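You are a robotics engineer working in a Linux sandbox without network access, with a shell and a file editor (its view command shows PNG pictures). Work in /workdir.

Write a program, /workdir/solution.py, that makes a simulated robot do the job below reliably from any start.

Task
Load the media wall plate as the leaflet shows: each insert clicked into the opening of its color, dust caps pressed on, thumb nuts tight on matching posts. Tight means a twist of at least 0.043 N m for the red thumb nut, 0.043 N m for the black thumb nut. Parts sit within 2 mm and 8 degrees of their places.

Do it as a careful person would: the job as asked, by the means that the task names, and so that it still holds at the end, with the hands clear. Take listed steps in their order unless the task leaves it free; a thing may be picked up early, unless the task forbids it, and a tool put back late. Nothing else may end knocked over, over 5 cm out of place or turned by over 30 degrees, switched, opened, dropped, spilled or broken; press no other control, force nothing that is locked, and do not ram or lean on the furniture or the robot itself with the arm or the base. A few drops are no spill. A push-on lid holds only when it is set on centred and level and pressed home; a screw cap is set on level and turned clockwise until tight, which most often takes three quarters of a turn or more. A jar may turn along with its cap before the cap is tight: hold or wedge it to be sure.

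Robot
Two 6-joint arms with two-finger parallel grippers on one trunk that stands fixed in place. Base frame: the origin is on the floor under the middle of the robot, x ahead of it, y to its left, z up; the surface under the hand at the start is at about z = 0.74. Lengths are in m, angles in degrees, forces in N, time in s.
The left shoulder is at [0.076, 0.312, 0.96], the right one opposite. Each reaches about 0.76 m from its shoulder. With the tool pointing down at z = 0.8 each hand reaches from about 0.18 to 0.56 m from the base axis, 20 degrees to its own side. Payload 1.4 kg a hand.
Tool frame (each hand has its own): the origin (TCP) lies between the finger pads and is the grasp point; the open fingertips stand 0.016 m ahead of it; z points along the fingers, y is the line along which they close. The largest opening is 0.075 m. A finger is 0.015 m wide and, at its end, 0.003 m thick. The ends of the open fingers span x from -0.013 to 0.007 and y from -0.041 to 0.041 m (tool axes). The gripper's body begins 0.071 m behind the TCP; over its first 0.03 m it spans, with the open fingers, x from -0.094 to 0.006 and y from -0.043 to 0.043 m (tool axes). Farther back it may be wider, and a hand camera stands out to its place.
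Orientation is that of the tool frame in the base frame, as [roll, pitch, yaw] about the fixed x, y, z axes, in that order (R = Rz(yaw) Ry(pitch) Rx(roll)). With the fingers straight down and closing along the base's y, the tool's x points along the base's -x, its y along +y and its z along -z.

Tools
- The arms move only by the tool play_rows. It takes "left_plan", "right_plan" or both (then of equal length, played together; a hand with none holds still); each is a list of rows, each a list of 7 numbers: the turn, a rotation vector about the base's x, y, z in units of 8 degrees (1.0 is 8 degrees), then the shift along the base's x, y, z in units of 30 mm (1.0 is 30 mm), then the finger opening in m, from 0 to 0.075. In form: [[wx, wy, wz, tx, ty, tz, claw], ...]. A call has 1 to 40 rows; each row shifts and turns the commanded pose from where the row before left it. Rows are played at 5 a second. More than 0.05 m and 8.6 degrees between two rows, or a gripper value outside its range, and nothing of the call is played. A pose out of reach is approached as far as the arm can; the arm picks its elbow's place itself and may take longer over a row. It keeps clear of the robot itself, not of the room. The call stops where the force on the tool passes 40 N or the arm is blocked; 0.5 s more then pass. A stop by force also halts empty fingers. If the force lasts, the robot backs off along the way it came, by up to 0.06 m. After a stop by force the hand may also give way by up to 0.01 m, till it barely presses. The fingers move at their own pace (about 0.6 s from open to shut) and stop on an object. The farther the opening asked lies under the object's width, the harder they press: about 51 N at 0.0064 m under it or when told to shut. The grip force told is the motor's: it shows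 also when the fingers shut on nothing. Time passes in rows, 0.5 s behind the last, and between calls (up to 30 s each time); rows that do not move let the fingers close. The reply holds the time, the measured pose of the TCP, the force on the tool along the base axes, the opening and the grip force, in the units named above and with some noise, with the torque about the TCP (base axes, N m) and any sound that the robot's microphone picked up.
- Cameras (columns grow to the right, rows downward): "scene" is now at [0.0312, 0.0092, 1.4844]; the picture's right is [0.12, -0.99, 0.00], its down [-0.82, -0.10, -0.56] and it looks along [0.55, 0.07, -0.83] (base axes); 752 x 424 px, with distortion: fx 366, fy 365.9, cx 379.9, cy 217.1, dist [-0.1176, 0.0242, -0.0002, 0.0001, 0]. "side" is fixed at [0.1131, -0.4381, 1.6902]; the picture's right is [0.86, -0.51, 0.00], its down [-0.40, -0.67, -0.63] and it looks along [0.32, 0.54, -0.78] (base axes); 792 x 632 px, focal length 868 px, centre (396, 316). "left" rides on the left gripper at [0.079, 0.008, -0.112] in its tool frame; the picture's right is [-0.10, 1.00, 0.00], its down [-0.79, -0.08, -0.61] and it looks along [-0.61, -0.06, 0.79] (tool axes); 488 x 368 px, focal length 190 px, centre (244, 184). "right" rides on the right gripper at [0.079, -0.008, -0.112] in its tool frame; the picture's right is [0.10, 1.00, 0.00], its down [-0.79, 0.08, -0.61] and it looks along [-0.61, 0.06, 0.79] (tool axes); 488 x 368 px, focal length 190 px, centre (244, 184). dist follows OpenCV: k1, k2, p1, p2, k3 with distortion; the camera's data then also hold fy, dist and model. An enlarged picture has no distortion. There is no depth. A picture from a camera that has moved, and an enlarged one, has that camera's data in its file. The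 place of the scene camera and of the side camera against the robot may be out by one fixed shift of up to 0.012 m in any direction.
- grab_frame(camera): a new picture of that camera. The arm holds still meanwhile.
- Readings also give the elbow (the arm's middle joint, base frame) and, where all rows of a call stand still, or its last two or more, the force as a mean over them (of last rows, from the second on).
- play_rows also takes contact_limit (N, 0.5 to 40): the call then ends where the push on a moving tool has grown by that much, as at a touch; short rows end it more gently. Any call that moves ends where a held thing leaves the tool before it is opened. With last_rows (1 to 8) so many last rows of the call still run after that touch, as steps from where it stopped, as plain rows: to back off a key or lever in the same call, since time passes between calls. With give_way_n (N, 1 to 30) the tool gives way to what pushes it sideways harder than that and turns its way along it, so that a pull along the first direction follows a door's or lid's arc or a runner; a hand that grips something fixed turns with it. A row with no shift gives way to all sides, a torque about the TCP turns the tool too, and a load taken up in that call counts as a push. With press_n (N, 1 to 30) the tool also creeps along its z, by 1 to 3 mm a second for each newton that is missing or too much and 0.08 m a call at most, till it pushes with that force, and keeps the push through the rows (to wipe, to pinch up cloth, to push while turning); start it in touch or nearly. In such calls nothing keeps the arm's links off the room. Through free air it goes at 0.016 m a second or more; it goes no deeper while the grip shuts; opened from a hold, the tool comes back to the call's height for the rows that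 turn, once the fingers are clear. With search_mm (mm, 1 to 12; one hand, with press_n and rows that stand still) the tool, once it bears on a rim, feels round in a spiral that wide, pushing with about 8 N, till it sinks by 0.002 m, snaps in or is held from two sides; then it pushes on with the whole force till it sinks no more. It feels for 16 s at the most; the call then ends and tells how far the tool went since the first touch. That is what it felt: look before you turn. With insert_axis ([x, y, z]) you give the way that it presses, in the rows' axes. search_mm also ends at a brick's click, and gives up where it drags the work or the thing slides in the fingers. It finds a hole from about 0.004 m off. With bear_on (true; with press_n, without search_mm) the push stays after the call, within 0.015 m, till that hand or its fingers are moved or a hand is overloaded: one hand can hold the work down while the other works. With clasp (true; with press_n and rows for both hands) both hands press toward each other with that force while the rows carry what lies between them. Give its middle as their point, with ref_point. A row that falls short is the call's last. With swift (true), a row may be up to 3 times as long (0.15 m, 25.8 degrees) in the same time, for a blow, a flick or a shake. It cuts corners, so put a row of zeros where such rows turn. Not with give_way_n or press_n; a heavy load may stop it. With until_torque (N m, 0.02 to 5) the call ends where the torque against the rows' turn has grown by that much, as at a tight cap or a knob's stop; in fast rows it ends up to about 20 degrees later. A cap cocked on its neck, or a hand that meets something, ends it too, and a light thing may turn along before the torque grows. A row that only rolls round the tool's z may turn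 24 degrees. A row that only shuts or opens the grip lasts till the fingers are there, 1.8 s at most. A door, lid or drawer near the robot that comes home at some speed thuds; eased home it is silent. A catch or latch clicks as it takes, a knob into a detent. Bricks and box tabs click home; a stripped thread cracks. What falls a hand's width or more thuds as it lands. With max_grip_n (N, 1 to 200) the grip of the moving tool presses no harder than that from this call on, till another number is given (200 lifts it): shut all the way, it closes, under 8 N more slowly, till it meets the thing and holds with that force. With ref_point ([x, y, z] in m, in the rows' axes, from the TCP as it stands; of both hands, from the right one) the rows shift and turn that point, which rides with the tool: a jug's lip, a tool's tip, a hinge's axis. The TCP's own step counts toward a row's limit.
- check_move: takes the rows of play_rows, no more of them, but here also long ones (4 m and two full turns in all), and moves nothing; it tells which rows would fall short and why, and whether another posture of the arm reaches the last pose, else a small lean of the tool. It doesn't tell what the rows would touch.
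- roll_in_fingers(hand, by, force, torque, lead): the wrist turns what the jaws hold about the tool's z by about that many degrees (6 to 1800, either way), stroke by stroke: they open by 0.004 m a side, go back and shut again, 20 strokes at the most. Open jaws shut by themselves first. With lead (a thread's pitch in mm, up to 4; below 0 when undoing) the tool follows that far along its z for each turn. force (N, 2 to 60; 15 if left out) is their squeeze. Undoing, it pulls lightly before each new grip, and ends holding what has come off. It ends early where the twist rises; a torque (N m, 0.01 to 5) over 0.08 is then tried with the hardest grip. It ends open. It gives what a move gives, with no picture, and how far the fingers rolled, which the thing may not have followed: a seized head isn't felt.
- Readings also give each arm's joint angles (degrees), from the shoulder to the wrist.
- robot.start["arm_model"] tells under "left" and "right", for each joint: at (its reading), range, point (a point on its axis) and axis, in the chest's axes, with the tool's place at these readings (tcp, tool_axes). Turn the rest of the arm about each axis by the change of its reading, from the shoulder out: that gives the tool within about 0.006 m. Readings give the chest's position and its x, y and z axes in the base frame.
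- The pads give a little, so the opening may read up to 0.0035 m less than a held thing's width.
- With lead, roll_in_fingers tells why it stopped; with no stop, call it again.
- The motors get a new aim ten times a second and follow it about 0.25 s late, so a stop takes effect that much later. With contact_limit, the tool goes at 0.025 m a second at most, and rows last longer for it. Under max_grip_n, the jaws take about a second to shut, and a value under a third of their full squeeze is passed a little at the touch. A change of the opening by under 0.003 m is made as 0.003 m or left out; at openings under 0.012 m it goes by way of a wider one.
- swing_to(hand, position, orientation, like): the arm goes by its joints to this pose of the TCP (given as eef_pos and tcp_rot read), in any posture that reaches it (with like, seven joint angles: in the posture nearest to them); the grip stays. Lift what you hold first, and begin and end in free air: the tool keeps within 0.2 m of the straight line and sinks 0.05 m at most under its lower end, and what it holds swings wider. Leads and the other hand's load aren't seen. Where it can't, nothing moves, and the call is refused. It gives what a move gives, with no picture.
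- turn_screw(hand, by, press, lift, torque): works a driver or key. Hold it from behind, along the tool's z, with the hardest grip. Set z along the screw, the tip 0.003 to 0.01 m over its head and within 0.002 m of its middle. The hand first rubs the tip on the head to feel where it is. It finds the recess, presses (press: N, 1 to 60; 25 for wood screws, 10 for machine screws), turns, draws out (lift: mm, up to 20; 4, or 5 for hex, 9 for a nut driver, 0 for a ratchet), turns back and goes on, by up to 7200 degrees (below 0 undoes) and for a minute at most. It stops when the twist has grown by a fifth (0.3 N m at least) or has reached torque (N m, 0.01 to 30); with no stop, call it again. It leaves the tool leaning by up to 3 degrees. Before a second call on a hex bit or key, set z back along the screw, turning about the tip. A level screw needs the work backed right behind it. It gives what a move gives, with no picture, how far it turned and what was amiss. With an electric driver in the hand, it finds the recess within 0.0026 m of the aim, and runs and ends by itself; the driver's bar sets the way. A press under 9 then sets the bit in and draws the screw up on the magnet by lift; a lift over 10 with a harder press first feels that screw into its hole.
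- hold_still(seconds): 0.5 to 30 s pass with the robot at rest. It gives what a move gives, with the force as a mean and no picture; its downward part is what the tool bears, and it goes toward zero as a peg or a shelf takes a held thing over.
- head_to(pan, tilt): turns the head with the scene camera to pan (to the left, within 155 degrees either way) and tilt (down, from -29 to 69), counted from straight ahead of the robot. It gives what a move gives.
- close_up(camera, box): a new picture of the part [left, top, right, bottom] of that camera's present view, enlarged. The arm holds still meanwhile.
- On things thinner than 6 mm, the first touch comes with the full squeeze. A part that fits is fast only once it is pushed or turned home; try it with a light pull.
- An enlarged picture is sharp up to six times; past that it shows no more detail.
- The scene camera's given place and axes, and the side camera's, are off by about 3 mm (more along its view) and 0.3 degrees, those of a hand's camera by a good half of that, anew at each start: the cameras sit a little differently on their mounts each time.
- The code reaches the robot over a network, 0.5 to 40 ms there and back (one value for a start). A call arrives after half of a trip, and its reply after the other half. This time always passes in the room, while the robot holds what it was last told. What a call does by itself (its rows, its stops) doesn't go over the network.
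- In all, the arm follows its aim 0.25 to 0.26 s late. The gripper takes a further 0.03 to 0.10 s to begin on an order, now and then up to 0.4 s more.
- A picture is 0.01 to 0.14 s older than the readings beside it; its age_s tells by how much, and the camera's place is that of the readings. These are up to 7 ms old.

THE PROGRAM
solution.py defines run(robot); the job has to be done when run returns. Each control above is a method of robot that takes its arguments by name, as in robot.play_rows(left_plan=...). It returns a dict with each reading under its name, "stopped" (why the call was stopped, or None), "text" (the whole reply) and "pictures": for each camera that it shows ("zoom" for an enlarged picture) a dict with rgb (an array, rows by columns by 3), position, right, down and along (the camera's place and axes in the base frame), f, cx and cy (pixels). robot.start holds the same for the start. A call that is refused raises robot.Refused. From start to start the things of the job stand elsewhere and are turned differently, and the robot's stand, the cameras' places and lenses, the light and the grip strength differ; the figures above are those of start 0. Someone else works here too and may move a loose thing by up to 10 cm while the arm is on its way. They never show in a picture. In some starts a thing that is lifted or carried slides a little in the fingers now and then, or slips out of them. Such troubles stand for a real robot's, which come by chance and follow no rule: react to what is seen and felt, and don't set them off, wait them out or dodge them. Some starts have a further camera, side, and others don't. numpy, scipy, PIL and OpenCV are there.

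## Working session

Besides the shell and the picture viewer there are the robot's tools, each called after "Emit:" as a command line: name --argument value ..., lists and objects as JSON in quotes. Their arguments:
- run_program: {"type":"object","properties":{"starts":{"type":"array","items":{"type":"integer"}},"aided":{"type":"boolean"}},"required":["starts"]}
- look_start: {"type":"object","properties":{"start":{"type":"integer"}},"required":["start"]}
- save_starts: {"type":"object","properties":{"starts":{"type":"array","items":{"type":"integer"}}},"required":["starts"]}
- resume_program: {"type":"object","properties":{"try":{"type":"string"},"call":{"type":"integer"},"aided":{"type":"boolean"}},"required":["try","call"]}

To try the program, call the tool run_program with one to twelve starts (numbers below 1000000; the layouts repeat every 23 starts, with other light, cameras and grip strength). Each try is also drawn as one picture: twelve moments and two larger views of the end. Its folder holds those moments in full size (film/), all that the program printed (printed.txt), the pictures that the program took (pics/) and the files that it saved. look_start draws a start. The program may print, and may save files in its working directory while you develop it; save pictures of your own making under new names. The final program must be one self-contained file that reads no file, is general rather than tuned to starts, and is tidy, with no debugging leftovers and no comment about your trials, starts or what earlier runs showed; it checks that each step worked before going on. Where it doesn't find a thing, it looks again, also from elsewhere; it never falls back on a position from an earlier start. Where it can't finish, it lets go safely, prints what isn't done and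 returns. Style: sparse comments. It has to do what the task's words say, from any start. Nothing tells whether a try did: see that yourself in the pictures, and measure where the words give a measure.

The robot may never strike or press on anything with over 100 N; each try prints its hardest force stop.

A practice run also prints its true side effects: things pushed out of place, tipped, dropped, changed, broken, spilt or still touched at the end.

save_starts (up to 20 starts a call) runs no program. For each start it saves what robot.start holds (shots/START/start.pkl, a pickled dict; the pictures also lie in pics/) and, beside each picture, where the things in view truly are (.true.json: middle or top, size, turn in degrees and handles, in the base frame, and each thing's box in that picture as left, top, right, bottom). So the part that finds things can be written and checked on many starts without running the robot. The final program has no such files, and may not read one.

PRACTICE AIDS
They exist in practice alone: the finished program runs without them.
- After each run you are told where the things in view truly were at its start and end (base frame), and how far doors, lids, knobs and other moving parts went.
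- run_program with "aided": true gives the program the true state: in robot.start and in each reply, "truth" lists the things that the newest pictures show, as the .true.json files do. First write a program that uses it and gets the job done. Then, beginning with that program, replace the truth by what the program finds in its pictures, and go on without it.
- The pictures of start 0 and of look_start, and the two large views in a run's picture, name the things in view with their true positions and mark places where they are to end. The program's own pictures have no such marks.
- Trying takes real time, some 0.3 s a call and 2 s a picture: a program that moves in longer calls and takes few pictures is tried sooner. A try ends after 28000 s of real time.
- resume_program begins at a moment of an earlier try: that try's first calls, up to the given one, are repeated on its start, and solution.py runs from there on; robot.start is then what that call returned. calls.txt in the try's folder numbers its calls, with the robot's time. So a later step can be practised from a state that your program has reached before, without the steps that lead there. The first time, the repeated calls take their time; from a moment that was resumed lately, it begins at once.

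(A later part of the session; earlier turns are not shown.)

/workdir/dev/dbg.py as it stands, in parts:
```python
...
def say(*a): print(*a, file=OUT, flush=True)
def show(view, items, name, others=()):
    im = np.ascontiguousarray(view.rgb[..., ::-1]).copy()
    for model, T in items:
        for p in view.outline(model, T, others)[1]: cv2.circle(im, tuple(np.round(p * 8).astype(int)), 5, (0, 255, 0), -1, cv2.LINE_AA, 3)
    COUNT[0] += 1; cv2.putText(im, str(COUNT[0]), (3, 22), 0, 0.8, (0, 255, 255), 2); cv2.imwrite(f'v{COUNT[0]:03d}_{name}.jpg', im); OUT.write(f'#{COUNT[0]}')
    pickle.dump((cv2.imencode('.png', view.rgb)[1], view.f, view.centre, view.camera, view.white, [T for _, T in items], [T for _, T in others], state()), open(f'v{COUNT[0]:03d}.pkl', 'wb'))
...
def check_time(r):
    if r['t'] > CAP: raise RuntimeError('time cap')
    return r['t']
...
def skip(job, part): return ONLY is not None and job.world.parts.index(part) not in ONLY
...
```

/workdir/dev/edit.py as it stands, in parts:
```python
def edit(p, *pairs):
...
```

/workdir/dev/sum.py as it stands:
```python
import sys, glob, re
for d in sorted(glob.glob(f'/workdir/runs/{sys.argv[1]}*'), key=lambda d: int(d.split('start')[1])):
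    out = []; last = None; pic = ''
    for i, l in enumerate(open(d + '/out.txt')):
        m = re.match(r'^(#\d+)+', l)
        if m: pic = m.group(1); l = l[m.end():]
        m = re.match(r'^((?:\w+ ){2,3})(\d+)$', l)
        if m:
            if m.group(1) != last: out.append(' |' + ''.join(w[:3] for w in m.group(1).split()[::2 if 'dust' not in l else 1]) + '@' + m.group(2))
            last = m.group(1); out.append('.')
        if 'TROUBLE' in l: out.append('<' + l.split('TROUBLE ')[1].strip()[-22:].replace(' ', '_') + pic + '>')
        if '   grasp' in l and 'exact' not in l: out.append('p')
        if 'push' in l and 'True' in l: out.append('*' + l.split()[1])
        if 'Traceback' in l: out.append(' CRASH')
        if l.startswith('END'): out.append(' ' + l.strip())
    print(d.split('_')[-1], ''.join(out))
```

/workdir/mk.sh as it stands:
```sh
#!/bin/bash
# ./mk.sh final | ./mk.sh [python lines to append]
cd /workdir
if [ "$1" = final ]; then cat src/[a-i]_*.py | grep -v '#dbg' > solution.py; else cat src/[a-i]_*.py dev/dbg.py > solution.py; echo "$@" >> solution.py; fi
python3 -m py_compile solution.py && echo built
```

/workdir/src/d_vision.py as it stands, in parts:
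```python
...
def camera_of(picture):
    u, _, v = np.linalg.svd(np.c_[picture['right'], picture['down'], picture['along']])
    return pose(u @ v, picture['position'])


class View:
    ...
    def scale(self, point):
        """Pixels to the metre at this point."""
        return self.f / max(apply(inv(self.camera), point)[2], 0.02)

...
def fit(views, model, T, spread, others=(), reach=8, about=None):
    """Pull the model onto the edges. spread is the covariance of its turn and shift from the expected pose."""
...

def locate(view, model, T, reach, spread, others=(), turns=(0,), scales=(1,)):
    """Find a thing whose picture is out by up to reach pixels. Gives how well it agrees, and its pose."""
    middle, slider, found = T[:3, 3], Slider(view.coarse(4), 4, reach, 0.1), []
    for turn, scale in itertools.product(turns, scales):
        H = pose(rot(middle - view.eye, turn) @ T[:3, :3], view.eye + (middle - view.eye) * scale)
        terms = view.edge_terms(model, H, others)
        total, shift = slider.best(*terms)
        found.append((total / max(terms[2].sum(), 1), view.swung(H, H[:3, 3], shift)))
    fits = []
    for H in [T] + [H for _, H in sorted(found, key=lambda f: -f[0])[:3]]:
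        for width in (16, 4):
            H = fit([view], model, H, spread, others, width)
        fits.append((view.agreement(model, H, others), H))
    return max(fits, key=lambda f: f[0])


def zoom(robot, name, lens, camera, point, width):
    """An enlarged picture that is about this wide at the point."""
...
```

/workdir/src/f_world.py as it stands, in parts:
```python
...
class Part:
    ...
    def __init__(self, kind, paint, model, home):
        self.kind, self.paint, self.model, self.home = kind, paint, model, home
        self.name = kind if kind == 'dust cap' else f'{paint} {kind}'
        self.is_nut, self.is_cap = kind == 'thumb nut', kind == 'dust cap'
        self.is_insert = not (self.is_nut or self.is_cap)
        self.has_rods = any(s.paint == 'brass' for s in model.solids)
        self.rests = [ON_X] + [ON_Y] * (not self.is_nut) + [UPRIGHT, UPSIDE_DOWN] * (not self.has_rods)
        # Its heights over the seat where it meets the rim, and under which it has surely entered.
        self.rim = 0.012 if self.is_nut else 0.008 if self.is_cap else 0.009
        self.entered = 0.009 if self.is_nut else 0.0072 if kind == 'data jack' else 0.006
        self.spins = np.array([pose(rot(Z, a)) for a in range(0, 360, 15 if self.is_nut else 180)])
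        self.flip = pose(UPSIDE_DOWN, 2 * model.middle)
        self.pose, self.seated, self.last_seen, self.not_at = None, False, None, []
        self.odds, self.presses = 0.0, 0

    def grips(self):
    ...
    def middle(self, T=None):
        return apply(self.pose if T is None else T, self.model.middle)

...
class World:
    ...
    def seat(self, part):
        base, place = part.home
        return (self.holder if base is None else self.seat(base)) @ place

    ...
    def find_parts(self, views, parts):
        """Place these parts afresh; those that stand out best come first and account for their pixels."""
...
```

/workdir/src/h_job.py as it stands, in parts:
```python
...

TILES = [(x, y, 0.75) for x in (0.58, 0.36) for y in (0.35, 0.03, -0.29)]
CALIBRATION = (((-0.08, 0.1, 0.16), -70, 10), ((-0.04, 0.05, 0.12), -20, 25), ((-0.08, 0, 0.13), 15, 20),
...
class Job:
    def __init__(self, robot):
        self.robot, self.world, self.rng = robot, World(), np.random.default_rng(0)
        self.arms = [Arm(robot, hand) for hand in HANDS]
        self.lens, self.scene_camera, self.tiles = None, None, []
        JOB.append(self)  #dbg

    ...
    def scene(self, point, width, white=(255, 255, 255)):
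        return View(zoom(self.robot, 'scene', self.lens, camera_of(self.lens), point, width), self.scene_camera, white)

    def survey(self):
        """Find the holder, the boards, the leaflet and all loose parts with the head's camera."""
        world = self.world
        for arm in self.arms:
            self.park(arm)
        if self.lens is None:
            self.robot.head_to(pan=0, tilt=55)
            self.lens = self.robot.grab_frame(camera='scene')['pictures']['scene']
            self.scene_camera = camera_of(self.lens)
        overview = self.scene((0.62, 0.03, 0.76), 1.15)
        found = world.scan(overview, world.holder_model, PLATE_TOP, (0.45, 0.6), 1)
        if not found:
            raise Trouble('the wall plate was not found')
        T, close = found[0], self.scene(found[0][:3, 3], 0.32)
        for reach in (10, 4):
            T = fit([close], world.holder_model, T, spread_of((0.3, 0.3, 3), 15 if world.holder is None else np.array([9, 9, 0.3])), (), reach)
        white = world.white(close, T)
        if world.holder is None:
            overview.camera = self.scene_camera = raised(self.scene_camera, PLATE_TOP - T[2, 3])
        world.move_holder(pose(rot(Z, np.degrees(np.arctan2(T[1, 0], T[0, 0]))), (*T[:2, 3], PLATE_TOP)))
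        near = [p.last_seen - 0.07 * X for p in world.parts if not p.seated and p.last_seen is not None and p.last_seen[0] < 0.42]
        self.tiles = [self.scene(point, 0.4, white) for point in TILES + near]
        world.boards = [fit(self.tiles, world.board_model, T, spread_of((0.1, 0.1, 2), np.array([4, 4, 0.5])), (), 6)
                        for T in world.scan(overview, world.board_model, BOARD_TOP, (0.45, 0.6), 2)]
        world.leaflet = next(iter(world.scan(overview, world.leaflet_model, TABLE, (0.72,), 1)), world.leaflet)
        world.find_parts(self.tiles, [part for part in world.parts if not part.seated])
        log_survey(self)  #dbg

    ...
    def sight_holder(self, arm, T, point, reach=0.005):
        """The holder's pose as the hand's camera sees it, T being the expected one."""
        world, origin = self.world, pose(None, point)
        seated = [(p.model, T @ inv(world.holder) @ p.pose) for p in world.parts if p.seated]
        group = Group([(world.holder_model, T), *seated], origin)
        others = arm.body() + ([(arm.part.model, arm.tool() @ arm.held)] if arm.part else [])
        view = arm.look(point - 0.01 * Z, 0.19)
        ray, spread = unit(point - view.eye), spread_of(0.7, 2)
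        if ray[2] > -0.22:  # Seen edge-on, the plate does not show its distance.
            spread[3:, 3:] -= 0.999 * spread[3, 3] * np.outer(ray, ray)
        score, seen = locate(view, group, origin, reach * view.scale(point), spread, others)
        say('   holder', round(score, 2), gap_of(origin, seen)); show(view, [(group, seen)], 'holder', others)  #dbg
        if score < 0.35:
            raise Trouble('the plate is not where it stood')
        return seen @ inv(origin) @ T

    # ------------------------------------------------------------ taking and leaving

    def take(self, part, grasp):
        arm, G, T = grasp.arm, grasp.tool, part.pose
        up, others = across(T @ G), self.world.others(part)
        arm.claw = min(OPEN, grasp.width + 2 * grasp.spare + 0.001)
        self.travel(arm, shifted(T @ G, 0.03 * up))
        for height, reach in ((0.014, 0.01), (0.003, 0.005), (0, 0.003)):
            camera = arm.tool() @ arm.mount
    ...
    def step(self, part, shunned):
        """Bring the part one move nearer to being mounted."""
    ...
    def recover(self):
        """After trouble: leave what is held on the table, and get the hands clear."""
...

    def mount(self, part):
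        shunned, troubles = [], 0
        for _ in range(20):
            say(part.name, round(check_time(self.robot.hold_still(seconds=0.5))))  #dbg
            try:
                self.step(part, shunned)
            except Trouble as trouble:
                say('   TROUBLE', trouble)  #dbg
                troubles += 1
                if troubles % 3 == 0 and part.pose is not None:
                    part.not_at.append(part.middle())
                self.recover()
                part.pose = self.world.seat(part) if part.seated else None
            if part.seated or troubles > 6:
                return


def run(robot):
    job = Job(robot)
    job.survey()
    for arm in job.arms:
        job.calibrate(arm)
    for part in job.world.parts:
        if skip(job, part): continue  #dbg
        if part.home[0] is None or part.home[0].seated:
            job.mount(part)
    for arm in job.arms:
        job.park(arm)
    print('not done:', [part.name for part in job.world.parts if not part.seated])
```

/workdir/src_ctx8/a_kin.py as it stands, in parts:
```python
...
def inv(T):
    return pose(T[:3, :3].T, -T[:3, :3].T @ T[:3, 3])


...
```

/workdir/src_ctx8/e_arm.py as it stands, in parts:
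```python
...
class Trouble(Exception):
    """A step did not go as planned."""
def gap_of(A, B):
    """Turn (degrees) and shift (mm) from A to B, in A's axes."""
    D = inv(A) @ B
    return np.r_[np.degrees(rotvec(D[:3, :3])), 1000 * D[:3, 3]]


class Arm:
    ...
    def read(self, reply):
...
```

```bash
cd /workdir && cp -r src src_ctx9 && python3 - <<'E'
exec(open('dev/edit.py').read())
edit('src/d_vision.py',
 ("def locate(view, model, T, reach, spread, others=(), turns=(0,), scales=(1,)):", "def locate(view, model, T, reach, spread, others=(), turns=(0,), scales=(1,), drag=0.0):"),
 ("    return max(fits, key=lambda f: f[0])\n\n\ndef zoom", "    return max(fits, key=lambda f: f[0] - drag * np.sum((f[1][:3, 3] - middle) ** 2))\n\n\ndef zoom"))
edit('src/h_job.py',
 (("        score, seen = locate(view, group, origin, reach * view.scale(point), spread, others)\n        say('   holder'", "    # ------------------------------------------------------------ taking and leaving"),
 """        for far in (reach, 0.025):
            score, seen = locate(view, group, origin, far * view.scale(point), spread, others, drag=0.2 / far ** 2)
            say('   holder', round(score, 2), gap_of(origin, seen)); show(view, [(group, seen)], 'holder', others)  #dbg
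            if score > 0.35:
                return seen @ inv(origin) @ T
        raise Trouble('the plate is not where it stood')

"""),
 (("        if self.lens is None:\n", "        overview = self.scene("),
 """        if world.holder is None:
            pan, tilt = next(self.head_poses)
            self.robot.head_to(pan=pan, tilt=tilt)
            self.lens = self.robot.grab_frame(camera='scene')['pictures']['scene']
            self.scene_camera = camera_of(self.lens)
"""),
 ("        self.lens, self.scene_camera, self.tiles = None, None, []\n", "        self.lens, self.scene_camera, self.head_poses = None, None, itertools.cycle(HEAD_POSES)\n"),
 ("self.tiles = [self.scene(point", "tiles = [self.scene(point"),
 ("fit(self.tiles, world.board_model", "fit(tiles, world.board_model"),
 ("world.find_parts(self.tiles,", "world.find_parts(tiles,"),
 ("TILES = [", "HEAD_POSES = ((0, 55), (12, 48), (-12, 48))\nTILES = ["),
 (("    def mount(self, part):", None),
 '''    def mount(self, part):
        """Work on a part till it is seated, or there has been too much trouble."""
        shunned, troubles = [], 0
        for _ in range(24):
            say(part.name, round(check_time(self.robot.hold_still(seconds=0.5))))  #dbg
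            try:
                self.step(part, shunned)
            except Trouble as trouble:
                say('   TROUBLE', trouble)  #dbg
                troubles, part.trouble = troubles + 1, trouble
                if troubles % 3 == 0 and part.pose is not None:
                    part.not_at.append(part.middle())
                self.recover()
                part.pose = self.world.seat(part) if part.seated else None
            if part.seated or troubles > 9:
                return

    def insist(self, step, *arguments):
        """Do a step, and anew after trouble."""
        for _ in range(2):
            try:
                return step(*arguments)
            except Trouble:
                say('   TROUBLE', traceback.format_exc()[-80:].strip())  #dbg
                self.recover()
        step(*arguments)

    def work(self):
        self.insist(self.survey)
        for arm in self.arms:
            self.insist(self.calibrate, arm)
        for part in self.world.parts:
            if skip(self, part): continue  #dbg
            if part.home[0] is None or part.home[0].seated:
                self.mount(part)


def run(robot):
    job, reason = Job(robot), 'what it goes on is missing'
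    try:
        job.work()
    except Trouble as trouble:
        reason = trouble
    for arm in job.arms:
        with contextlib.suppress(Trouble):
            job.insist(job.park, arm)
    for part in job.world.parts:
        if not part.seated:
            print(f'Not done: {part.name} ({part.trouble or reason}).')
    if all(part.seated for part in job.world.parts):
        print('The wall plate is loaded.')
'''))
edit('src/f_world.py', ("        self.odds, self.presses = 0.0, 0\n", "        self.odds, self.presses, self.trouble = 0.0, 0, None\n"))
E
grep -n "tiles" src/*.py dev/dbg.py
sed -n 1,60p dev/t_survey.py
```

```text
src/h_job.py:98:        tiles = [self.scene(point, 0.4, white) for point in TILES + near]
src/h_job.py:99:        world.boards = [fit(tiles, world.board_model, T, spread_of((0.1, 0.1, 2), np.array([4, 4, 0.5])), (), 6)
src/h_job.py:102:        world.find_parts(tiles, [part for part in world.parts if not part.seated])
exec(open('/workdir/dev/u.py').read())
def make_parts():
    def opening(c): return None, pose(None, (*np.array(OPENINGS[c]) / 1000, 0))
    ins = {c: Part(k, c, m, opening(c)) for c, k, m in (('blue', 'data jack', jack_model('blue')), ('orange', 'data jack', jack_model('orange')), ('white', 'coax coupler', coax_model()), ('grey', 'video coupler', coupler_model()), ('red', 'speaker post', post_model('red')), ('black', 'speaker post', post_model('black')))}
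    return list(ins.values()) + [Part('dust cap', 'white', cap_model(), (ins[c], pose(None, (0, 0, 0.014)))) for c in ('blue', 'orange')] + [Part('thumb nut', c, nut_model(c), (ins[c], pose(None, (0, 0, 0.014)))) for c in ('red', 'black')]
def setup(d):
    w = World(); over = d.get('over')
    tiles = [View(p, camera_of(p)) for p in d['tiles' if over else 'views']]
    if over: v = View(over, camera_of(over))
    else:
        p = d['lens']; K = np.array([[p['f'], 0, p['cx']], [0, p['fy'], p['cy']], [0, 0, 1.]]); K2 = np.array([[560, 0, 376], [0, 560, 260], [0, 0, 1.]])
        im = cv2.remap(p['rgb'], *cv2.initUndistortRectifyMap(K - [[0,0,.5],[0,0,.5],[0,0,0]], np.array(p['dist']), None, K2 - [[0,0,.5],[0,0,.5],[0,0,0]], (752, 424), cv2.CV_32FC1), cv2.INTER_CUBIC)
        v = View({'rgb': im, 'f': 560, 'cx': 376, 'cy': 260}, camera_of(p))
    P = w.scan(v, w.holder_model, PLATE_TOP, (0.45, 0.6), 1)[0]
    near = [t for t in tiles if t.inside(t.project(apply(P, w.holder_model.at))).mean() > (0.3 if over else 0.15)]
    for k in (10, 4): P = fit(near, w.holder_model, P, spread_of((0.3, 0.3, 3), 15), (), k)
    dz = PLATE_TOP - P[2, 3]
    for t in tiles + [v]: t.camera = shifted(t.camera, [0, 0, dz])
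    w.holder = pose(rot(Z, np.degrees(np.arctan2(P[1, 0], P[0, 0]))), P[:3, 3] + [0, 0, dz])
    w.boards = [fit(tiles, w.board_model, T, spread_of((0.1, 0.1, 2), np.array([4, 4, 0.5])), (), 6) for T in w.scan(v, w.board_model, BOARD_TOP, (0.45, 0.6), 2)]
    w.leaflet = (w.scan(v, w.leaflet_model, TABLE, (0.72,), 1) + [None])[0]
    white = w.white(v, w.holder)
    for t in tiles: t.white = white
    w.parts = make_parts()
    return w, tiles
if __name__ == '__main__':
  crops = []; saved = {}
  for f in sorted(glob.glob(f'runs/{sys.argv[1]}/data.pkl')):
    d = pickle.load(open(f, 'rb')); t0 = time.time(); w, tiles = setup(d)
    shift = w.holder[:3, 3] - [*[t for t in d['truth'] if 'holder' in t['name']][0]['centre'][:2], .78]
    line = []; w.find_parts(tiles, w.parts)
    for part in w.parts:
        T = part.pose
        ts = [t for t in d['truth'] if t['name'] == part.name]
        if T is None: line.append('none'); crops.append(np.zeros((90, 110, 3), np.uint8)); continue
        c = part.middle() - shift; t = min(ts, key=lambda t: np.linalg.norm(c - t['centre'])) if ts else {'centre': c * 0, 'tilt': 0}
        e = np.linalg.norm(c - t['centre']) * 1000; dt = between(T[:3, 2], Z) - t['tilt']
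        v = max(tiles, key=lambda v: min(*v.project(part.middle()), *(v.size - v.project(part.middle()))))
        cv = v.crop(part.middle(), .08, 4500); ev = cv.evidence(part.model, T, w.others(part), w.taken(cv, part))
        line.append('**%.0f[%.0f,%.0f]' % (ev, e, dt) if e > 4 or abs(dt) > 10 else '%.0f' % ev)
        crops.append(cv2.getRectSubPix(draw(v, [(part.model, T, (0, 255, 0))], w.others(part)), (110, 90), tuple(map(float, v.project(part.middle())))))
    print(f[14:16], '%.0fs' % (time.time() - t0), *line, flush=True)
    pickle.dump((w.holder, w.boards, w.leaflet, [p.pose for p in w.parts], shift), open(f.replace('data.pkl', 'found.pkl'), 'wb'))
  cv2.imwrite(sys.argv[2], cv2.resize(stack(crops, 10), None, fx=1.3, fy=1.3, interpolation=cv2.INTER_CUBIC))
```

```bash
cd /workdir && ./mk.sh 'CAP=4500'
```

```text
built
```

Emit:
run_program --starts '[46,47,48,49,50,51,52,53,54,55,56,57]' --aided true

```text
start 46: the program ran to its end; ended at 2383 s after 1613 calls; force stops 0; side effects: none; picture: runs/032_start46/film.png
truly, at the start (base frame, m): wall plate holder middle [0.55, 0.063, 0.76], turned -81.0 degrees; grey video coupler middle [0.564, 0.362, 0.783], turned -88.0 degrees; orange data jack middle [0.566, 0.312, 0.782], turned -88.0 degrees; blue data jack middle [0.568, 0.262, 0.782], turned -88.0 degrees; black speaker post middle [0.642, -0.133, 0.748], turned -106.0 degrees; white coax coupler middle [0.532, -0.164, 0.76], turned 93.0 degrees; red speaker post middle [0.644, -0.179, 0.748], turned 82.0 degrees; dust cap middle [0.567, 0.219, 0.752], turned -10.0 degrees; dust cap middle [0.534, 0.362, 0.758], turned 4.0 degrees; red thumb nut middle [0.438, -0.155, 0.748], turned 10.0 degrees; black thumb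 nut middle [0.485, -0.091, 0.76], turned 163.0 degrees; jack parts board middle [0.534, 0.31, 0.758], turned -88.0 degrees; post parts board middle [0.54, -0.16, 0.758], turned -90.0 degrees
truly, at the end (base frame, m): wall plate holder middle [0.549, 0.063, 0.76], turned -81.0 degrees; grey video coupler middle [0.529, 0.06, 0.788], turned -81.0 degrees; orange data jack middle [0.521, 0.106, 0.786], turned -80.0 degrees; blue data jack middle [0.563, 0.112, 0.786], turned -81.0 degrees; black speaker post middle [0.536, 0.015, 0.783], turned -80.0 degrees; white coax coupler middle [0.57, 0.067, 0.783], turned 100.0 degrees; red speaker post middle [0.577, 0.021, 0.783], turned 100.0 degrees; dust cap middle [0.563, 0.112, 0.8], turned 99.0 degrees; dust cap middle [0.521, 0.106, 0.8], turned -81.0 degrees; red thumb nut middle [0.577, 0.021, 0.802], turned -88.0 degrees; black thumb nut middle [0.536, 0.015, 0.802], turned 82.0 degrees; jack parts board middle [0.534, 0.311, 0.758], turned -88.0 degrees
The wall plate is loaded.

start 47: the program ran to its end; ended at 2031 s after 1421 calls; force stops 0; side effects: none; picture: runs/032_start47/film.png
truly, at the start (base frame, m): wall plate holder middle [0.551, 0.005, 0.76], turned -94.0 degrees; grey video coupler middle [0.572, 0.3, 0.783], turned -90.0 degrees; orange data jack middle [0.572, 0.25, 0.782], turned -90.0 degrees; blue data jack middle [0.572, 0.2, 0.782], turned -90.0 degrees; black speaker post middle [0.572, -0.16, 0.778], turned -90.0 degrees; white coax coupler middle [0.469, -0.2, 0.748], turned 82.0 degrees; red speaker post middle [0.439, -0.173, 0.748], turned -95.0 degrees; dust cap middle [0.604, 0.165, 0.752], turned -148.0 degrees; dust cap middle [0.49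, 0.215, 0.758], turned 37.0 degrees; red thumb nut middle [0.526, -0.2, 0.76], turned -124.0 degrees; black thumb nut middle [0.51, -0.24, 0.76], turned -90.0 degrees; jack parts board middle [0.54, 0.25, 0.758], turned -90.0 degrees; post parts board middle [0.54, -0.21, 0.758], turned -90.0 degrees
truly, at the end (base frame, m): wall plate holder middle [0.55, 0.005, 0.76], turned -95.0 degrees; grey video coupler middle [0.529, 0.007, 0.788], turned -95.0 degrees; orange data jack middle [0.533, 0.053, 0.786], turned -95.0 degrees; blue data jack middle [0.575, 0.05, 0.786], turned -95.0 degrees; black speaker post middle [0.525, -0.039, 0.783], turned -95.0 degrees; white coax coupler middle [0.571, 0.004, 0.783], turned 86.0 degrees; red speaker post middle [0.567, -0.042, 0.783], turned -96.0 degrees; dust cap middle [0.533, 0.053, 0.8], turned -94.0 degrees; dust cap middle [0.575, 0.05, 0.8], turned 85.0 degrees; red thumb nut middle [0.567, -0.042, 0.802], turned -178.0 degrees; black thumb nut middle [0.525, -0.039, 0.802], turned -80.0 degrees
The wall plate is loaded.

start 48: the program ran to its end; ended at 2296 s after 1567 calls; force stops 0; side effects: none; picture: runs/032_start48/film.png
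truly, at the start (base frame, m): wall plate holder middle [0.549, 0.037, 0.76], turned -96.0 degrees; grey video coupler middle [0.572, 0.3, 0.783], turned -90.0 degrees; orange data jack middle [0.572, 0.25, 0.782], turned -90.0 degrees; blue data jack middle [0.572, 0.2, 0.782], turned -90.0 degrees; black speaker post middle [0.481, -0.182, 0.76], turned 177.0 degrees; white coax coupler middle [0.617, -0.237, 0.75], turned 4.0 degrees; red speaker post middle [0.491, -0.116, 0.748], turned -155.0 degrees; dust cap middle [0.581, 0.345, 0.749], turned 176.0 degrees; dust cap middle [0.487, 0.275, 0.758], turned -32.0 degrees; red thumb nut middle [0.567, -0.341, 0.747], turned 159.0 degrees; black thumb nut middle [0.519, -0.198, 0.76], turned -110.0 degrees; jack parts board middle [0.54, 0.25, 0.758], turned -90.0 degrees
truly, at the end (base frame, m): wall plate holder middle [0.549, 0.037, 0.76], turned -97.0 degrees; grey video coupler middle [0.528, 0.039, 0.788], turned -96.0 degrees; orange data jack middle [0.534, 0.085, 0.786], turned -97.0 degrees; blue data jack middle [0.575, 0.08, 0.786], turned -97.0 degrees; black speaker post middle [0.523, -0.007, 0.783], turned 84.0 degrees; white coax coupler middle [0.57, 0.034, 0.783], turned 83.0 degrees; red speaker post middle [0.565, -0.012, 0.783], turned -97.0 degrees; dust cap middle [0.534, 0.085, 0.8], turned -95.0 degrees; dust cap middle [0.575, 0.08, 0.8], turned -96.0 degrees; red thumb nut middle [0.565, -0.012, 0.802], turned -178.0 degrees; black thumb nut middle [0.523, -0.007, 0.802], turned -100.0 degrees
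The wall plate is loaded.

start 49: the program ran to its end; ended at 2277 s after 1501 calls; force stops 0; side effects: none; picture: runs/032_start49/film.png
truly, at the start (base frame, m): wall plate holder middle [0.552, 0.008, 0.76], turned -90.0 degrees; grey video coupler middle [0.572, 0.324, 0.783], turned -83.0 degrees; orange data jack middle [0.578, 0.274, 0.782], turned -83.0 degrees; blue data jack middle [0.585, 0.224, 0.782], turned -83.0 degrees; black speaker post middle [0.541, -0.171, 0.76], turned -73.0 degrees; white coax coupler middle [0.499, -0.111, 0.75], turned 90.0 degrees; red speaker post middle [0.636, -0.143, 0.75], turned 10.0 degrees; dust cap middle [0.469, 0.349, 0.749], turned 75.0 degrees; dust cap middle [0.509, 0.166, 0.749], turned 6.0 degrees; red thumb nut middle [0.523, -0.217, 0.76], turned -134.0 degrees; black thumb nut middle [0.442, -0.214, 0.748], turned 95.0 degrees; post parts board middle [0.54, -0.21, 0.758], turned -90.0 degrees; jack parts board middle [0.546, 0.27, 0.758], turned -83.0 degrees
truly, at the end (base frame, m): wall plate holder middle [0.551, 0.008, 0.76], turned -90.0 degrees; grey video coupler middle [0.53, 0.008, 0.788], turned -89.0 degrees; orange data jack middle [0.53, 0.054, 0.786], turned -90.0 degrees; blue data jack middle [0.572, 0.054, 0.786], turned -91.0 degrees; black speaker post middle [0.53, -0.038, 0.783], turned 91.0 degrees; white coax coupler middle [0.572, 0.008, 0.783], turned 92.0 degrees; red speaker post middle [0.572, -0.038, 0.783], turned -92.0 degrees; dust cap middle [0.572, 0.054, 0.8], turned 90.0 degrees; dust cap middle [0.53, 0.054, 0.8], turned 92.0 degrees; red thumb nut middle [0.572, -0.038, 0.802], turned -170.0 degrees; black thumb nut middle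 [0.53, -0.038, 0.802], turned -24.0 degrees
The wall plate is loaded.

start 50: the program ran to its end; ended at 2471 s after 1737 calls; force stops 0; side effects: none; picture: runs/032_start50/film.png
truly, at the start (base frame, m): wall plate holder middle [0.564, -0.073, 0.76], turned -93.0 degrees; grey video coupler middle [0.578, 0.195, 0.783], turned -88.0 degrees; orange data jack middle [0.58, 0.145, 0.782], turned -88.0 degrees; blue data jack middle [0.582, 0.095, 0.782], turned -88.0 degrees; black speaker post middle [0.531, -0.269, 0.76], turned 40.0 degrees; white coax coupler middle [0.631, -0.234, 0.75], turned 30.0 degrees; red speaker post middle [0.453, -0.26, 0.748], turned -77.0 degrees; dust cap middle [0.499, 0.075, 0.758], turned -154.0 degrees; dust cap middle [0.517, 0.208, 0.758], turned -139.0 degrees; red thumb nut middle [0.554, -0.222, 0.748], turned -99.0 degrees; black thumb nut middle [0.51, -0.34, 0.76], turned -90.0 degrees; post parts board middle [0.54, -0.31, 0.758], turned -90.0 degrees; jack parts board middle [0.548, 0.143, 0.758], turned -88.0 degrees
truly, at the end (base frame, m): wall plate holder middle [0.564, -0.073, 0.76], turned -93.0 degrees; grey video coupler middle [0.543, -0.072, 0.788], turned -93.0 degrees; orange data jack middle [0.546, -0.026, 0.786], turned -93.0 degrees; blue data jack middle [0.588, -0.028, 0.786], turned -93.0 degrees; black speaker post middle [0.54, -0.118, 0.783], turned 86.0 degrees; white coax coupler middle [0.585, -0.074, 0.783], turned -96.0 degrees; red speaker post middle [0.582, -0.12, 0.783], turned -93.0 degrees; dust cap middle [0.588, -0.028, 0.8], turned -93.0 degrees; dust cap middle [0.546, -0.026, 0.8], turned -92.0 degrees; red thumb nut middle [0.582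, -0.12, 0.802], turned -150.0 degrees; black thumb nut middle [0.54, -0.118, 0.802], turned -112.0 degrees; post parts board middle [0.54, -0.31, 0.758], turned -90.0 degrees
The wall plate is loaded.

start 51: the program ran to its end; ended at 2181 s after 1477 calls; force stops 0; side effects: none; picture: runs/032_start51/film.png
truly, at the start (base frame, m): wall plate holder middle [0.544, -0.019, 0.76], turned -85.0 degrees; grey video coupler middle [0.58, 0.247, 0.783], turned -102.0 degrees; orange data jack middle [0.569, 0.198, 0.782], turned -102.0 degrees; blue data jack middle [0.559, 0.149, 0.782], turned -102.0 degrees; black speaker post middle [0.526, -0.222, 0.76], turned -75.0 degrees; white coax coupler middle [0.505, -0.164, 0.751], turned 85.0 degrees; red speaker post middle [0.615, -0.275, 0.748], turned 92.0 degrees; dust cap middle [0.604, 0.141, 0.746], turned -144.0 degrees; dust cap middle [0.502, 0.182, 0.758], turned -102.0 degrees; red thumb nut middle [0.482, -0.214, 0.76], turned 8.0 degrees; black thumb nut middle [0.51, -0.29, 0.76], turned -90.0 degrees; jack parts board middle [0.538, 0.205, 0.758], turned -102.0 degrees; post parts board middle [0.54, -0.26, 0.758], turned -90.0 degrees
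truly, at the end (base frame, m): wall plate holder middle [0.543, -0.02, 0.76], turned -85.0 degrees; grey video coupler middle [0.522, -0.021, 0.788], turned -85.0 degrees; orange data jack middle [0.519, 0.024, 0.786], turned -87.0 degrees; blue data jack middle [0.56, 0.028, 0.786], turned -85.0 degrees; black speaker post middle [0.526, -0.067, 0.783], turned -85.0 degrees; white coax coupler middle [0.564, -0.018, 0.783], turned -85.0 degrees; red speaker post middle [0.568, -0.064, 0.783], turned -86.0 degrees; dust cap middle [0.519, 0.024, 0.8], turned -84.0 degrees; dust cap middle [0.56, 0.028, 0.8], turned -86.0 degrees; red thumb nut middle [0.568, -0.064, 0.802], turned -71.0 degrees; black thumb nut middle [0.526, -0.067, 0.802], turned -86.0 degrees
The wall plate is loaded.

start 52: the program ran to its end; ended at 2066 s after 1357 calls; force stops 0; side effects: none; picture: runs/032_start52/film.png
truly, at the start (base frame, m): wall plate holder middle [0.545, 0.041, 0.76], turned -90.0 degrees; grey video coupler middle [0.574, 0.317, 0.783], turned -92.0 degrees; orange data jack middle [0.572, 0.267, 0.782], turned -92.0 degrees; blue data jack middle [0.57, 0.217, 0.782], turned -92.0 degrees; black speaker post middle [0.508, -0.214, 0.76], turned 52.0 degrees; white coax coupler middle [0.488, -0.146, 0.76], turned 154.0 degrees; red speaker post middle [0.619, -0.085, 0.748], turned 123.0 degrees; dust cap middle [0.51, 0.328, 0.758], turned -6.0 degrees; dust cap middle [0.531, 0.2, 0.758], turned 66.0 degrees; red thumb nut middle [0.549, -0.122, 0.748], turned 124.0 degrees; black thumb nut middle [0.472, -0.192, 0.748], turned 77.0 degrees; jack parts board middle [0.54, 0.268, 0.758], turned -92.0 degrees; post parts board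 middle [0.54, -0.21, 0.758], turned -90.0 degrees
truly, at the end (base frame, m): wall plate holder middle [0.545, 0.041, 0.76], turned -90.0 degrees; grey video coupler middle [0.524, 0.041, 0.788], turned -90.0 degrees; orange data jack middle [0.524, 0.087, 0.786], turned -89.0 degrees; blue data jack middle [0.566, 0.087, 0.786], turned -89.0 degrees; black speaker post middle [0.524, -0.005, 0.783], turned -90.0 degrees; white coax coupler middle [0.566, 0.041, 0.783], turned 91.0 degrees; red speaker post middle [0.566, -0.005, 0.783], turned 90.0 degrees; dust cap middle [0.566, 0.087, 0.8], turned -89.0 degrees; dust cap middle [0.524, 0.087, 0.8], turned 90.0 degrees; red thumb nut middle [0.566, -0.005, 0.802], turned 67.0 degrees; black thumb nut middle [0.524, -0.005, 0.802], turned 59.0 degrees
The wall plate is loaded.

start 53: the program ran to its end; ended at 2732 s after 2043 calls; force stops 0; side effects: none; picture: runs/032_start53/film.png
truly, at the start (base frame, m): wall plate holder middle [0.55, 0.126, 0.76], turned -98.0 degrees; grey video coupler middle [0.572, 0.4, 0.783], turned -90.0 degrees; orange data jack middle [0.572, 0.35, 0.782], turned -90.0 degrees; blue data jack middle [0.572, 0.3, 0.782], turned -90.0 degrees; black speaker post middle [0.612, -0.103, 0.748], turned -114.0 degrees; white coax coupler middle [0.476, -0.001, 0.75], turned 115.0 degrees; red speaker post middle [0.572, -0.16, 0.778], turned -90.0 degrees; dust cap middle [0.459, 0.283, 0.749], turned -32.0 degrees; dust cap middle [0.498, 0.421, 0.758], turned 168.0 degrees; red thumb nut middle [0.51, -0.08, 0.76], turned -90.0 degrees; black thumb nut middle [0.51, -0.14, 0.76], turned -90.0 degrees; jack parts board middle [0.54, 0.35,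 0.758], turned -90.0 degrees; post parts board middle [0.54, -0.11, 0.758], turned -90.0 degrees
truly, at the end (base frame, m): wall plate holder middle [0.549, 0.126, 0.76], turned -98.0 degrees; grey video coupler middle [0.528, 0.129, 0.788], turned -98.0 degrees; orange data jack middle [0.535, 0.175, 0.786], turned -99.0 degrees; blue data jack middle [0.576, 0.169, 0.786], turned -98.0 degrees; black speaker post middle [0.522, 0.084, 0.783], turned -98.0 degrees; white coax coupler middle [0.57, 0.123, 0.783], turned -98.0 degrees; red speaker post middle [0.563, 0.078, 0.783], turned -97.0 degrees; dust cap middle [0.576, 0.169, 0.8], turned 82.0 degrees; dust cap middle [0.535, 0.175, 0.8], turned 82.0 degrees; red thumb nut middle [0.563, 0.078, 0.802], turned -81.0 degrees; black thumb nut middle [0.522, 0.084, 0.802], turned -149.0 degrees; jack parts board middle [0.539, 0.349, 0.758], turned -90.0 degrees
The wall plate is loaded.

start 54: the program ran to its end; ended at 2170 s after 1479 calls; force stops 0; side effects: none; picture: runs/032_start54/film.png
truly, at the start (base frame, m): wall plate holder middle [0.561, 0.075, 0.76], turned -78.0 degrees; grey video coupler middle [0.572, 0.354, 0.783], turned -100.0 degrees; orange data jack middle [0.563, 0.305, 0.782], turned -100.0 degrees; blue data jack middle [0.555, 0.255, 0.782], turned -100.0 degrees; black speaker post middle [0.572, -0.11, 0.778], turned -90.0 degrees; white coax coupler middle [0.534, -0.163, 0.76], turned 61.0 degrees; red speaker post middle [0.524, -0.117, 0.76], turned -58.0 degrees; dust cap middle [0.488, 0.364, 0.758], turned -13.0 degrees; dust cap middle [0.499, 0.242, 0.758], turned 3.0 degrees; red thumb nut middle [0.446, -0.122, 0.748], turned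 30.0 degrees; black thumb nut middle [0.51, -0.19, 0.76], turned -90.0 degrees; jack parts board middle [0.532, 0.31, 0.758], turned -100.0 degrees; post parts board middle [0.54, -0.16, 0.758], turned -90.0 degrees
truly, at the end (base frame, m): wall plate holder middle [0.561, 0.075, 0.76], turned -78.0 degrees; grey video coupler middle [0.54, 0.07, 0.788], turned -78.0 degrees; orange data jack middle [0.53, 0.115, 0.786], turned -77.0 degrees; blue data jack middle [0.572, 0.124, 0.786], turned -79.0 degrees; black speaker post middle [0.55, 0.025, 0.783], turned -79.0 degrees; white coax coupler middle [0.581, 0.079, 0.783], turned 103.0 degrees; red speaker post middle [0.591, 0.034, 0.783], turned -78.0 degrees; dust cap middle [0.53, 0.115, 0.8], turned 103.0 degrees; dust cap middle [0.572, 0.124, 0.8], turned 101.0 degrees; red thumb nut middle [0.591, 0.034, 0.802], turned -87.0 degrees; black thumb nut middle [0.55, 0.025, 0.802], turned -164.0 degrees; jack parts board middle [0.53, 0.31, 0.758], turned -100.0 degrees
The wall plate is loaded.

start 55: the program ran to its end; ended at 2234 s after 1546 calls; force stops 0; side effects: none; picture: runs/032_start55/film.png
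truly, at the start (base frame, m): wall plate holder middle [0.548, 0.135, 0.76], turned -82.0 degrees; grey video coupler middle [0.572, 0.4, 0.783], turned -90.0 degrees; orange data jack middle [0.572, 0.35, 0.782], turned -90.0 degrees; blue data jack middle [0.572, 0.3, 0.782], turned -90.0 degrees; black speaker post middle [0.489, -0.091, 0.76], turned 148.0 degrees; white coax coupler middle [0.625, -0.117, 0.75], turned -17.0 degrees; red speaker post middle [0.621, -0.218, 0.75], turned -49.0 degrees; dust cap middle [0.484, 0.408, 0.758], turned -144.0 degrees; dust cap middle [0.461, 0.297, 0.749], turned -107.0 degrees; red thumb nut middle [0.503, -0.041, 0.76], turned 80.0 degrees; black thumb nut middle [0.51, -0.14, 0.76], turned -90.0 degrees; jack parts board middle [0.54, 0.35, 0.758], turned -90.0 degrees
truly, at the end (base frame, m): wall plate holder middle [0.547, 0.134, 0.76], turned -82.0 degrees; grey video coupler middle [0.526, 0.132, 0.788], turned -81.0 degrees; orange data jack middle [0.52, 0.177, 0.786], turned -83.0 degrees; blue data jack middle [0.561, 0.183, 0.786], turned -83.0 degrees; black speaker post middle [0.533, 0.086, 0.783], turned -81.0 degrees; white coax coupler middle [0.568, 0.137, 0.783], turned -82.0 degrees; red speaker post middle [0.574, 0.092, 0.783], turned -82.0 degrees; dust cap middle [0.52, 0.177, 0.8], turned 98.0 degrees; dust cap middle [0.561, 0.183, 0.8], turned 98.0 degrees; red thumb nut middle [0.574, 0.092, 0.802], turned 89.0 degrees; black thumb nut middle [0.533, 0.086, 0.802], turned -94.0 degrees; jack parts board middle [0.539, 0.349, 0.758], turned -90.0 degrees
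The wall plate is loaded.

start 56: the program ran to its end; ended at 2222 s after 1544 calls; force stops 0; side effects: none; picture: runs/032_start56/film.png
truly, at the start (base frame, m): wall plate holder middle [0.552, 0.028, 0.76], turned -94.0 degrees; grey video coupler middle [0.548, 0.302, 0.783], turned -84.0 degrees; orange data jack middle [0.554, 0.253, 0.782], turned -84.0 degrees; blue data jack middle [0.56, 0.203, 0.782], turned -84.0 degrees; black speaker post middle [0.592, -0.107, 0.75], turned 72.0 degrees; white coax coupler middle [0.505, -0.189, 0.76], turned -171.0 degrees; red speaker post middle [0.504, -0.135, 0.76], turned 118.0 degrees; dust cap middle [0.475, 0.148, 0.749], turned -64.0 degrees; dust cap middle [0.496, 0.299, 0.758], turned 111.0 degrees; red thumb nut middle [0.471, -0.193, 0.748], turned -99.0 degrees; black thumb nut middle [0.51, -0.24, 0.76], turned -90.0 degrees; jack parts board middle [0.522, 0.249, 0.758], turned -84.0 degrees; post parts board middle [0.54, -0.21, 0.758], turned -90.0 degrees
truly, at the end (base frame, m): wall plate holder middle [0.552, 0.028, 0.76], turned -94.0 degrees; grey video coupler middle [0.531, 0.03, 0.788], turned -93.0 degrees; orange data jack middle [0.534, 0.076, 0.787], turned -95.0 degrees; blue data jack middle [0.576, 0.073, 0.786], turned -94.0 degrees; black speaker post middle [0.528, -0.016, 0.783], turned -92.0 degrees; white coax coupler middle [0.573, 0.027, 0.783], turned 85.0 degrees; red speaker post middle [0.569, -0.019, 0.783], turned -95.0 degrees; dust cap middle [0.534, 0.076, 0.8], turned 85.0 degrees; dust cap middle [0.576, 0.073, 0.8], turned 85.0 degrees; red thumb nut middle [0.569, -0.019, 0.802], turned -112.0 degrees; black thumb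 nut middle [0.528, -0.016, 0.802], turned -132.0 degrees
The wall plate is loaded.

start 57: the program ran to its end; ended at 2187 s after 1454 calls; force stops 1, the hardest at 40 N; side effects: none; picture: runs/032_start57/film.png
truly, at the start (base frame, m): wall plate holder middle [0.563, -0.065, 0.76], turned -93.0 degrees; grey video coupler middle [0.567, 0.195, 0.783], turned -92.0 degrees; orange data jack middle [0.565, 0.145, 0.782], turned -92.0 degrees; blue data jack middle [0.563, 0.095, 0.782], turned -92.0 degrees; black speaker post middle [0.503, -0.31, 0.76], turned 145.0 degrees; white coax coupler middle [0.526, -0.233, 0.76], turned 83.0 degrees; red speaker post middle [0.539, -0.311, 0.76], turned 75.0 degrees; dust cap middle [0.501, 0.125, 0.758], turned 157.0 degrees; dust cap middle [0.485, 0.221, 0.758], turned -83.0 degrees; red thumb nut middle [0.588, -0.222, 0.748], turned -119.0 degrees; black thumb nut middle [0.452, -0.275, 0.747], turned 32.0 degrees; post parts board middle [0.54, -0.31, 0.758], turned -90.0 degrees; jack parts board middle [0.533, 0.146, 0.758], turned -92.0 degrees
truly, at the end (base frame, m): wall plate holder middle [0.563, -0.065, 0.76], turned -93.0 degrees; grey video coupler middle [0.542, -0.064, 0.788], turned -93.0 degrees; orange data jack middle [0.545, -0.018, 0.786], turned -93.0 degrees; blue data jack middle [0.587, -0.021, 0.786], turned -94.0 degrees; black speaker post middle [0.54, -0.11, 0.783], turned -94.0 degrees; white coax coupler middle [0.584, -0.067, 0.783], turned -95.0 degrees; red speaker post middle [0.581, -0.113, 0.783], turned 87.0 degrees; dust cap middle [0.545, -0.018, 0.8], turned 86.0 degrees; dust cap middle [0.587, -0.021, 0.8], turned -93.0 degrees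; red thumb nut middle [0.581, -0.113, 0.802], turned -151.0 degrees; black thumb nut middle [0.54, -0.11, 0.802], turned 65.0 degrees
The wall plate is loaded.
```

```bash
cd /workdir && cp -r src src_run032 && python3 dev/sum.py 032; grep -h '      >' runs/032_*/out.txt | sed 's/^[#0-9]*//' | cut -c1-90 | sed 's/[0-9.]\+/N/g' | sort | uniq -c | sort -rn | head -20
```

```text
start46  |blujac@82.*20 |orajac@160.*26 |whicou@239...*23 |grecou@433.*26 |redpos@509...*26 |blapos@797...*26 |duscap@1091.*23.*29 |rednut@1343... |blanut@1867.. END real 3049 cpu 207
start47  |blujac@82.*20 |orajac@163.*20 |whicou@244...*23 |grecou@419.*26 |redpos@518...*20 |blapos@678.*23 |duscap@769.*26.p.*26 |rednut@952.. |blanut@1427.. END real 2624 cpu 189
start48  |blujac@90.*23 |orajac@172.*26 |whicou@246...*26 |grecou@444.*26 |redpos@533...*23 |blapos@783...*20 |duscap@1037.*23.p..*26 |rednut@1283.p.. |blanut@1806... END real 2910 cpu 216
start49  |blujac@84.*23 |orajac@168.*26 |whicou@253.. |grecou@386.*29 |redpos@468...*20 |blapos@640..<s_now_the_measured_one#111>...*20 |duscap@931..*23.<s_now_the_measured_one#168>..*23 |rednut@1241.. |blanut@1759... END real 2885 cpu 212
start50  |blujac@84..*17 |orajac@204.*20 |whicou@289...*32 |grecou@450.*26 |redpos@531.<not_where_it_should_be#87>...*20 |blapos@757....*23 |duscap@977..*23.*26 |rednut@1292... |blanut@1791.. END real 3212 cpu 248
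start51  |blujac@86.*23 |orajac@183.*23 |whicou@258...*23 |grecou@483.*26 |redpos@555...*20 |blapos@827.. |duscap@979.*26.p.*20 |rednut@1196.. |blanut@1674.. END real 2770 cpu 195
start52  |blujac@85.*20 |orajac@178.*23 |whicou@258...*26 |grecou@430.*26 |redpos@500.p..*20 |blapos@729..*20 |duscap@901.*26.*17 |rednut@1081... |blanut@1614.. END real 2608 cpu 180
start53  |blujac@84.*23 |orajac@167.*23 |whicou@242..*26 |grecou@384.*26 |redpos@472.<it_did_not_go_in#158>..*20 |blapos@1145.p...*17 |duscap@1502....*26.*23 |rednut@1763.. |blanut@2193.. END real 3615 cpu 279
start54  |blujac@81.*17 |orajac@160.*17 |whicou@234....*17 |grecou@474.*23 |redpos@558...*20 |blapos@735.*17 |duscap@860...*17..*26 |rednut@1124... |blanut@1684.. END real 2701 cpu 186
start55  |blujac@82.*23 |orajac@241.*32 |whicou@313...*17 |grecou@495.*26 |redpos@571...*20 |blapos@748...*23 |duscap@962..*29.*23 |rednut@1156.. |blanut@1682.. END real 2858 cpu 215
start56  |blujac@80.*17 |orajac@154.*23 |whicou@236...*26 |grecou@524.*26 |redpos@620...*23 |blapos@828...*23 |duscap@1004.*20...*20 |rednut@1255.. |blanut@1724.. END real 2763 cpu 200
start57  |blujac@82.*23 |orajac@164.*26 |whicou@240..*20 |grecou@483.*26 |redpos@586...*20 |blapos@762.<s_now_the_measured_one#120>..*26 |duscap@956.*17.*20 |rednut@1145.p<not_where_it_should_be#180>.p.. |blanut@1714.. END real 2782 cpu 206
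     95       > heard: snap
      2       > stopped in row N (right hand): the held thing left the tool; the commanded pose is
      2       > stopped in row N (left hand): the held thing left the tool; the commanded pose is 
      1       > stopped in row N (right hand): the held thing left the tool; the commanded pose i
      1       > heard: snap stopped in row N (left hand): the force on the tool passed its limit a
```

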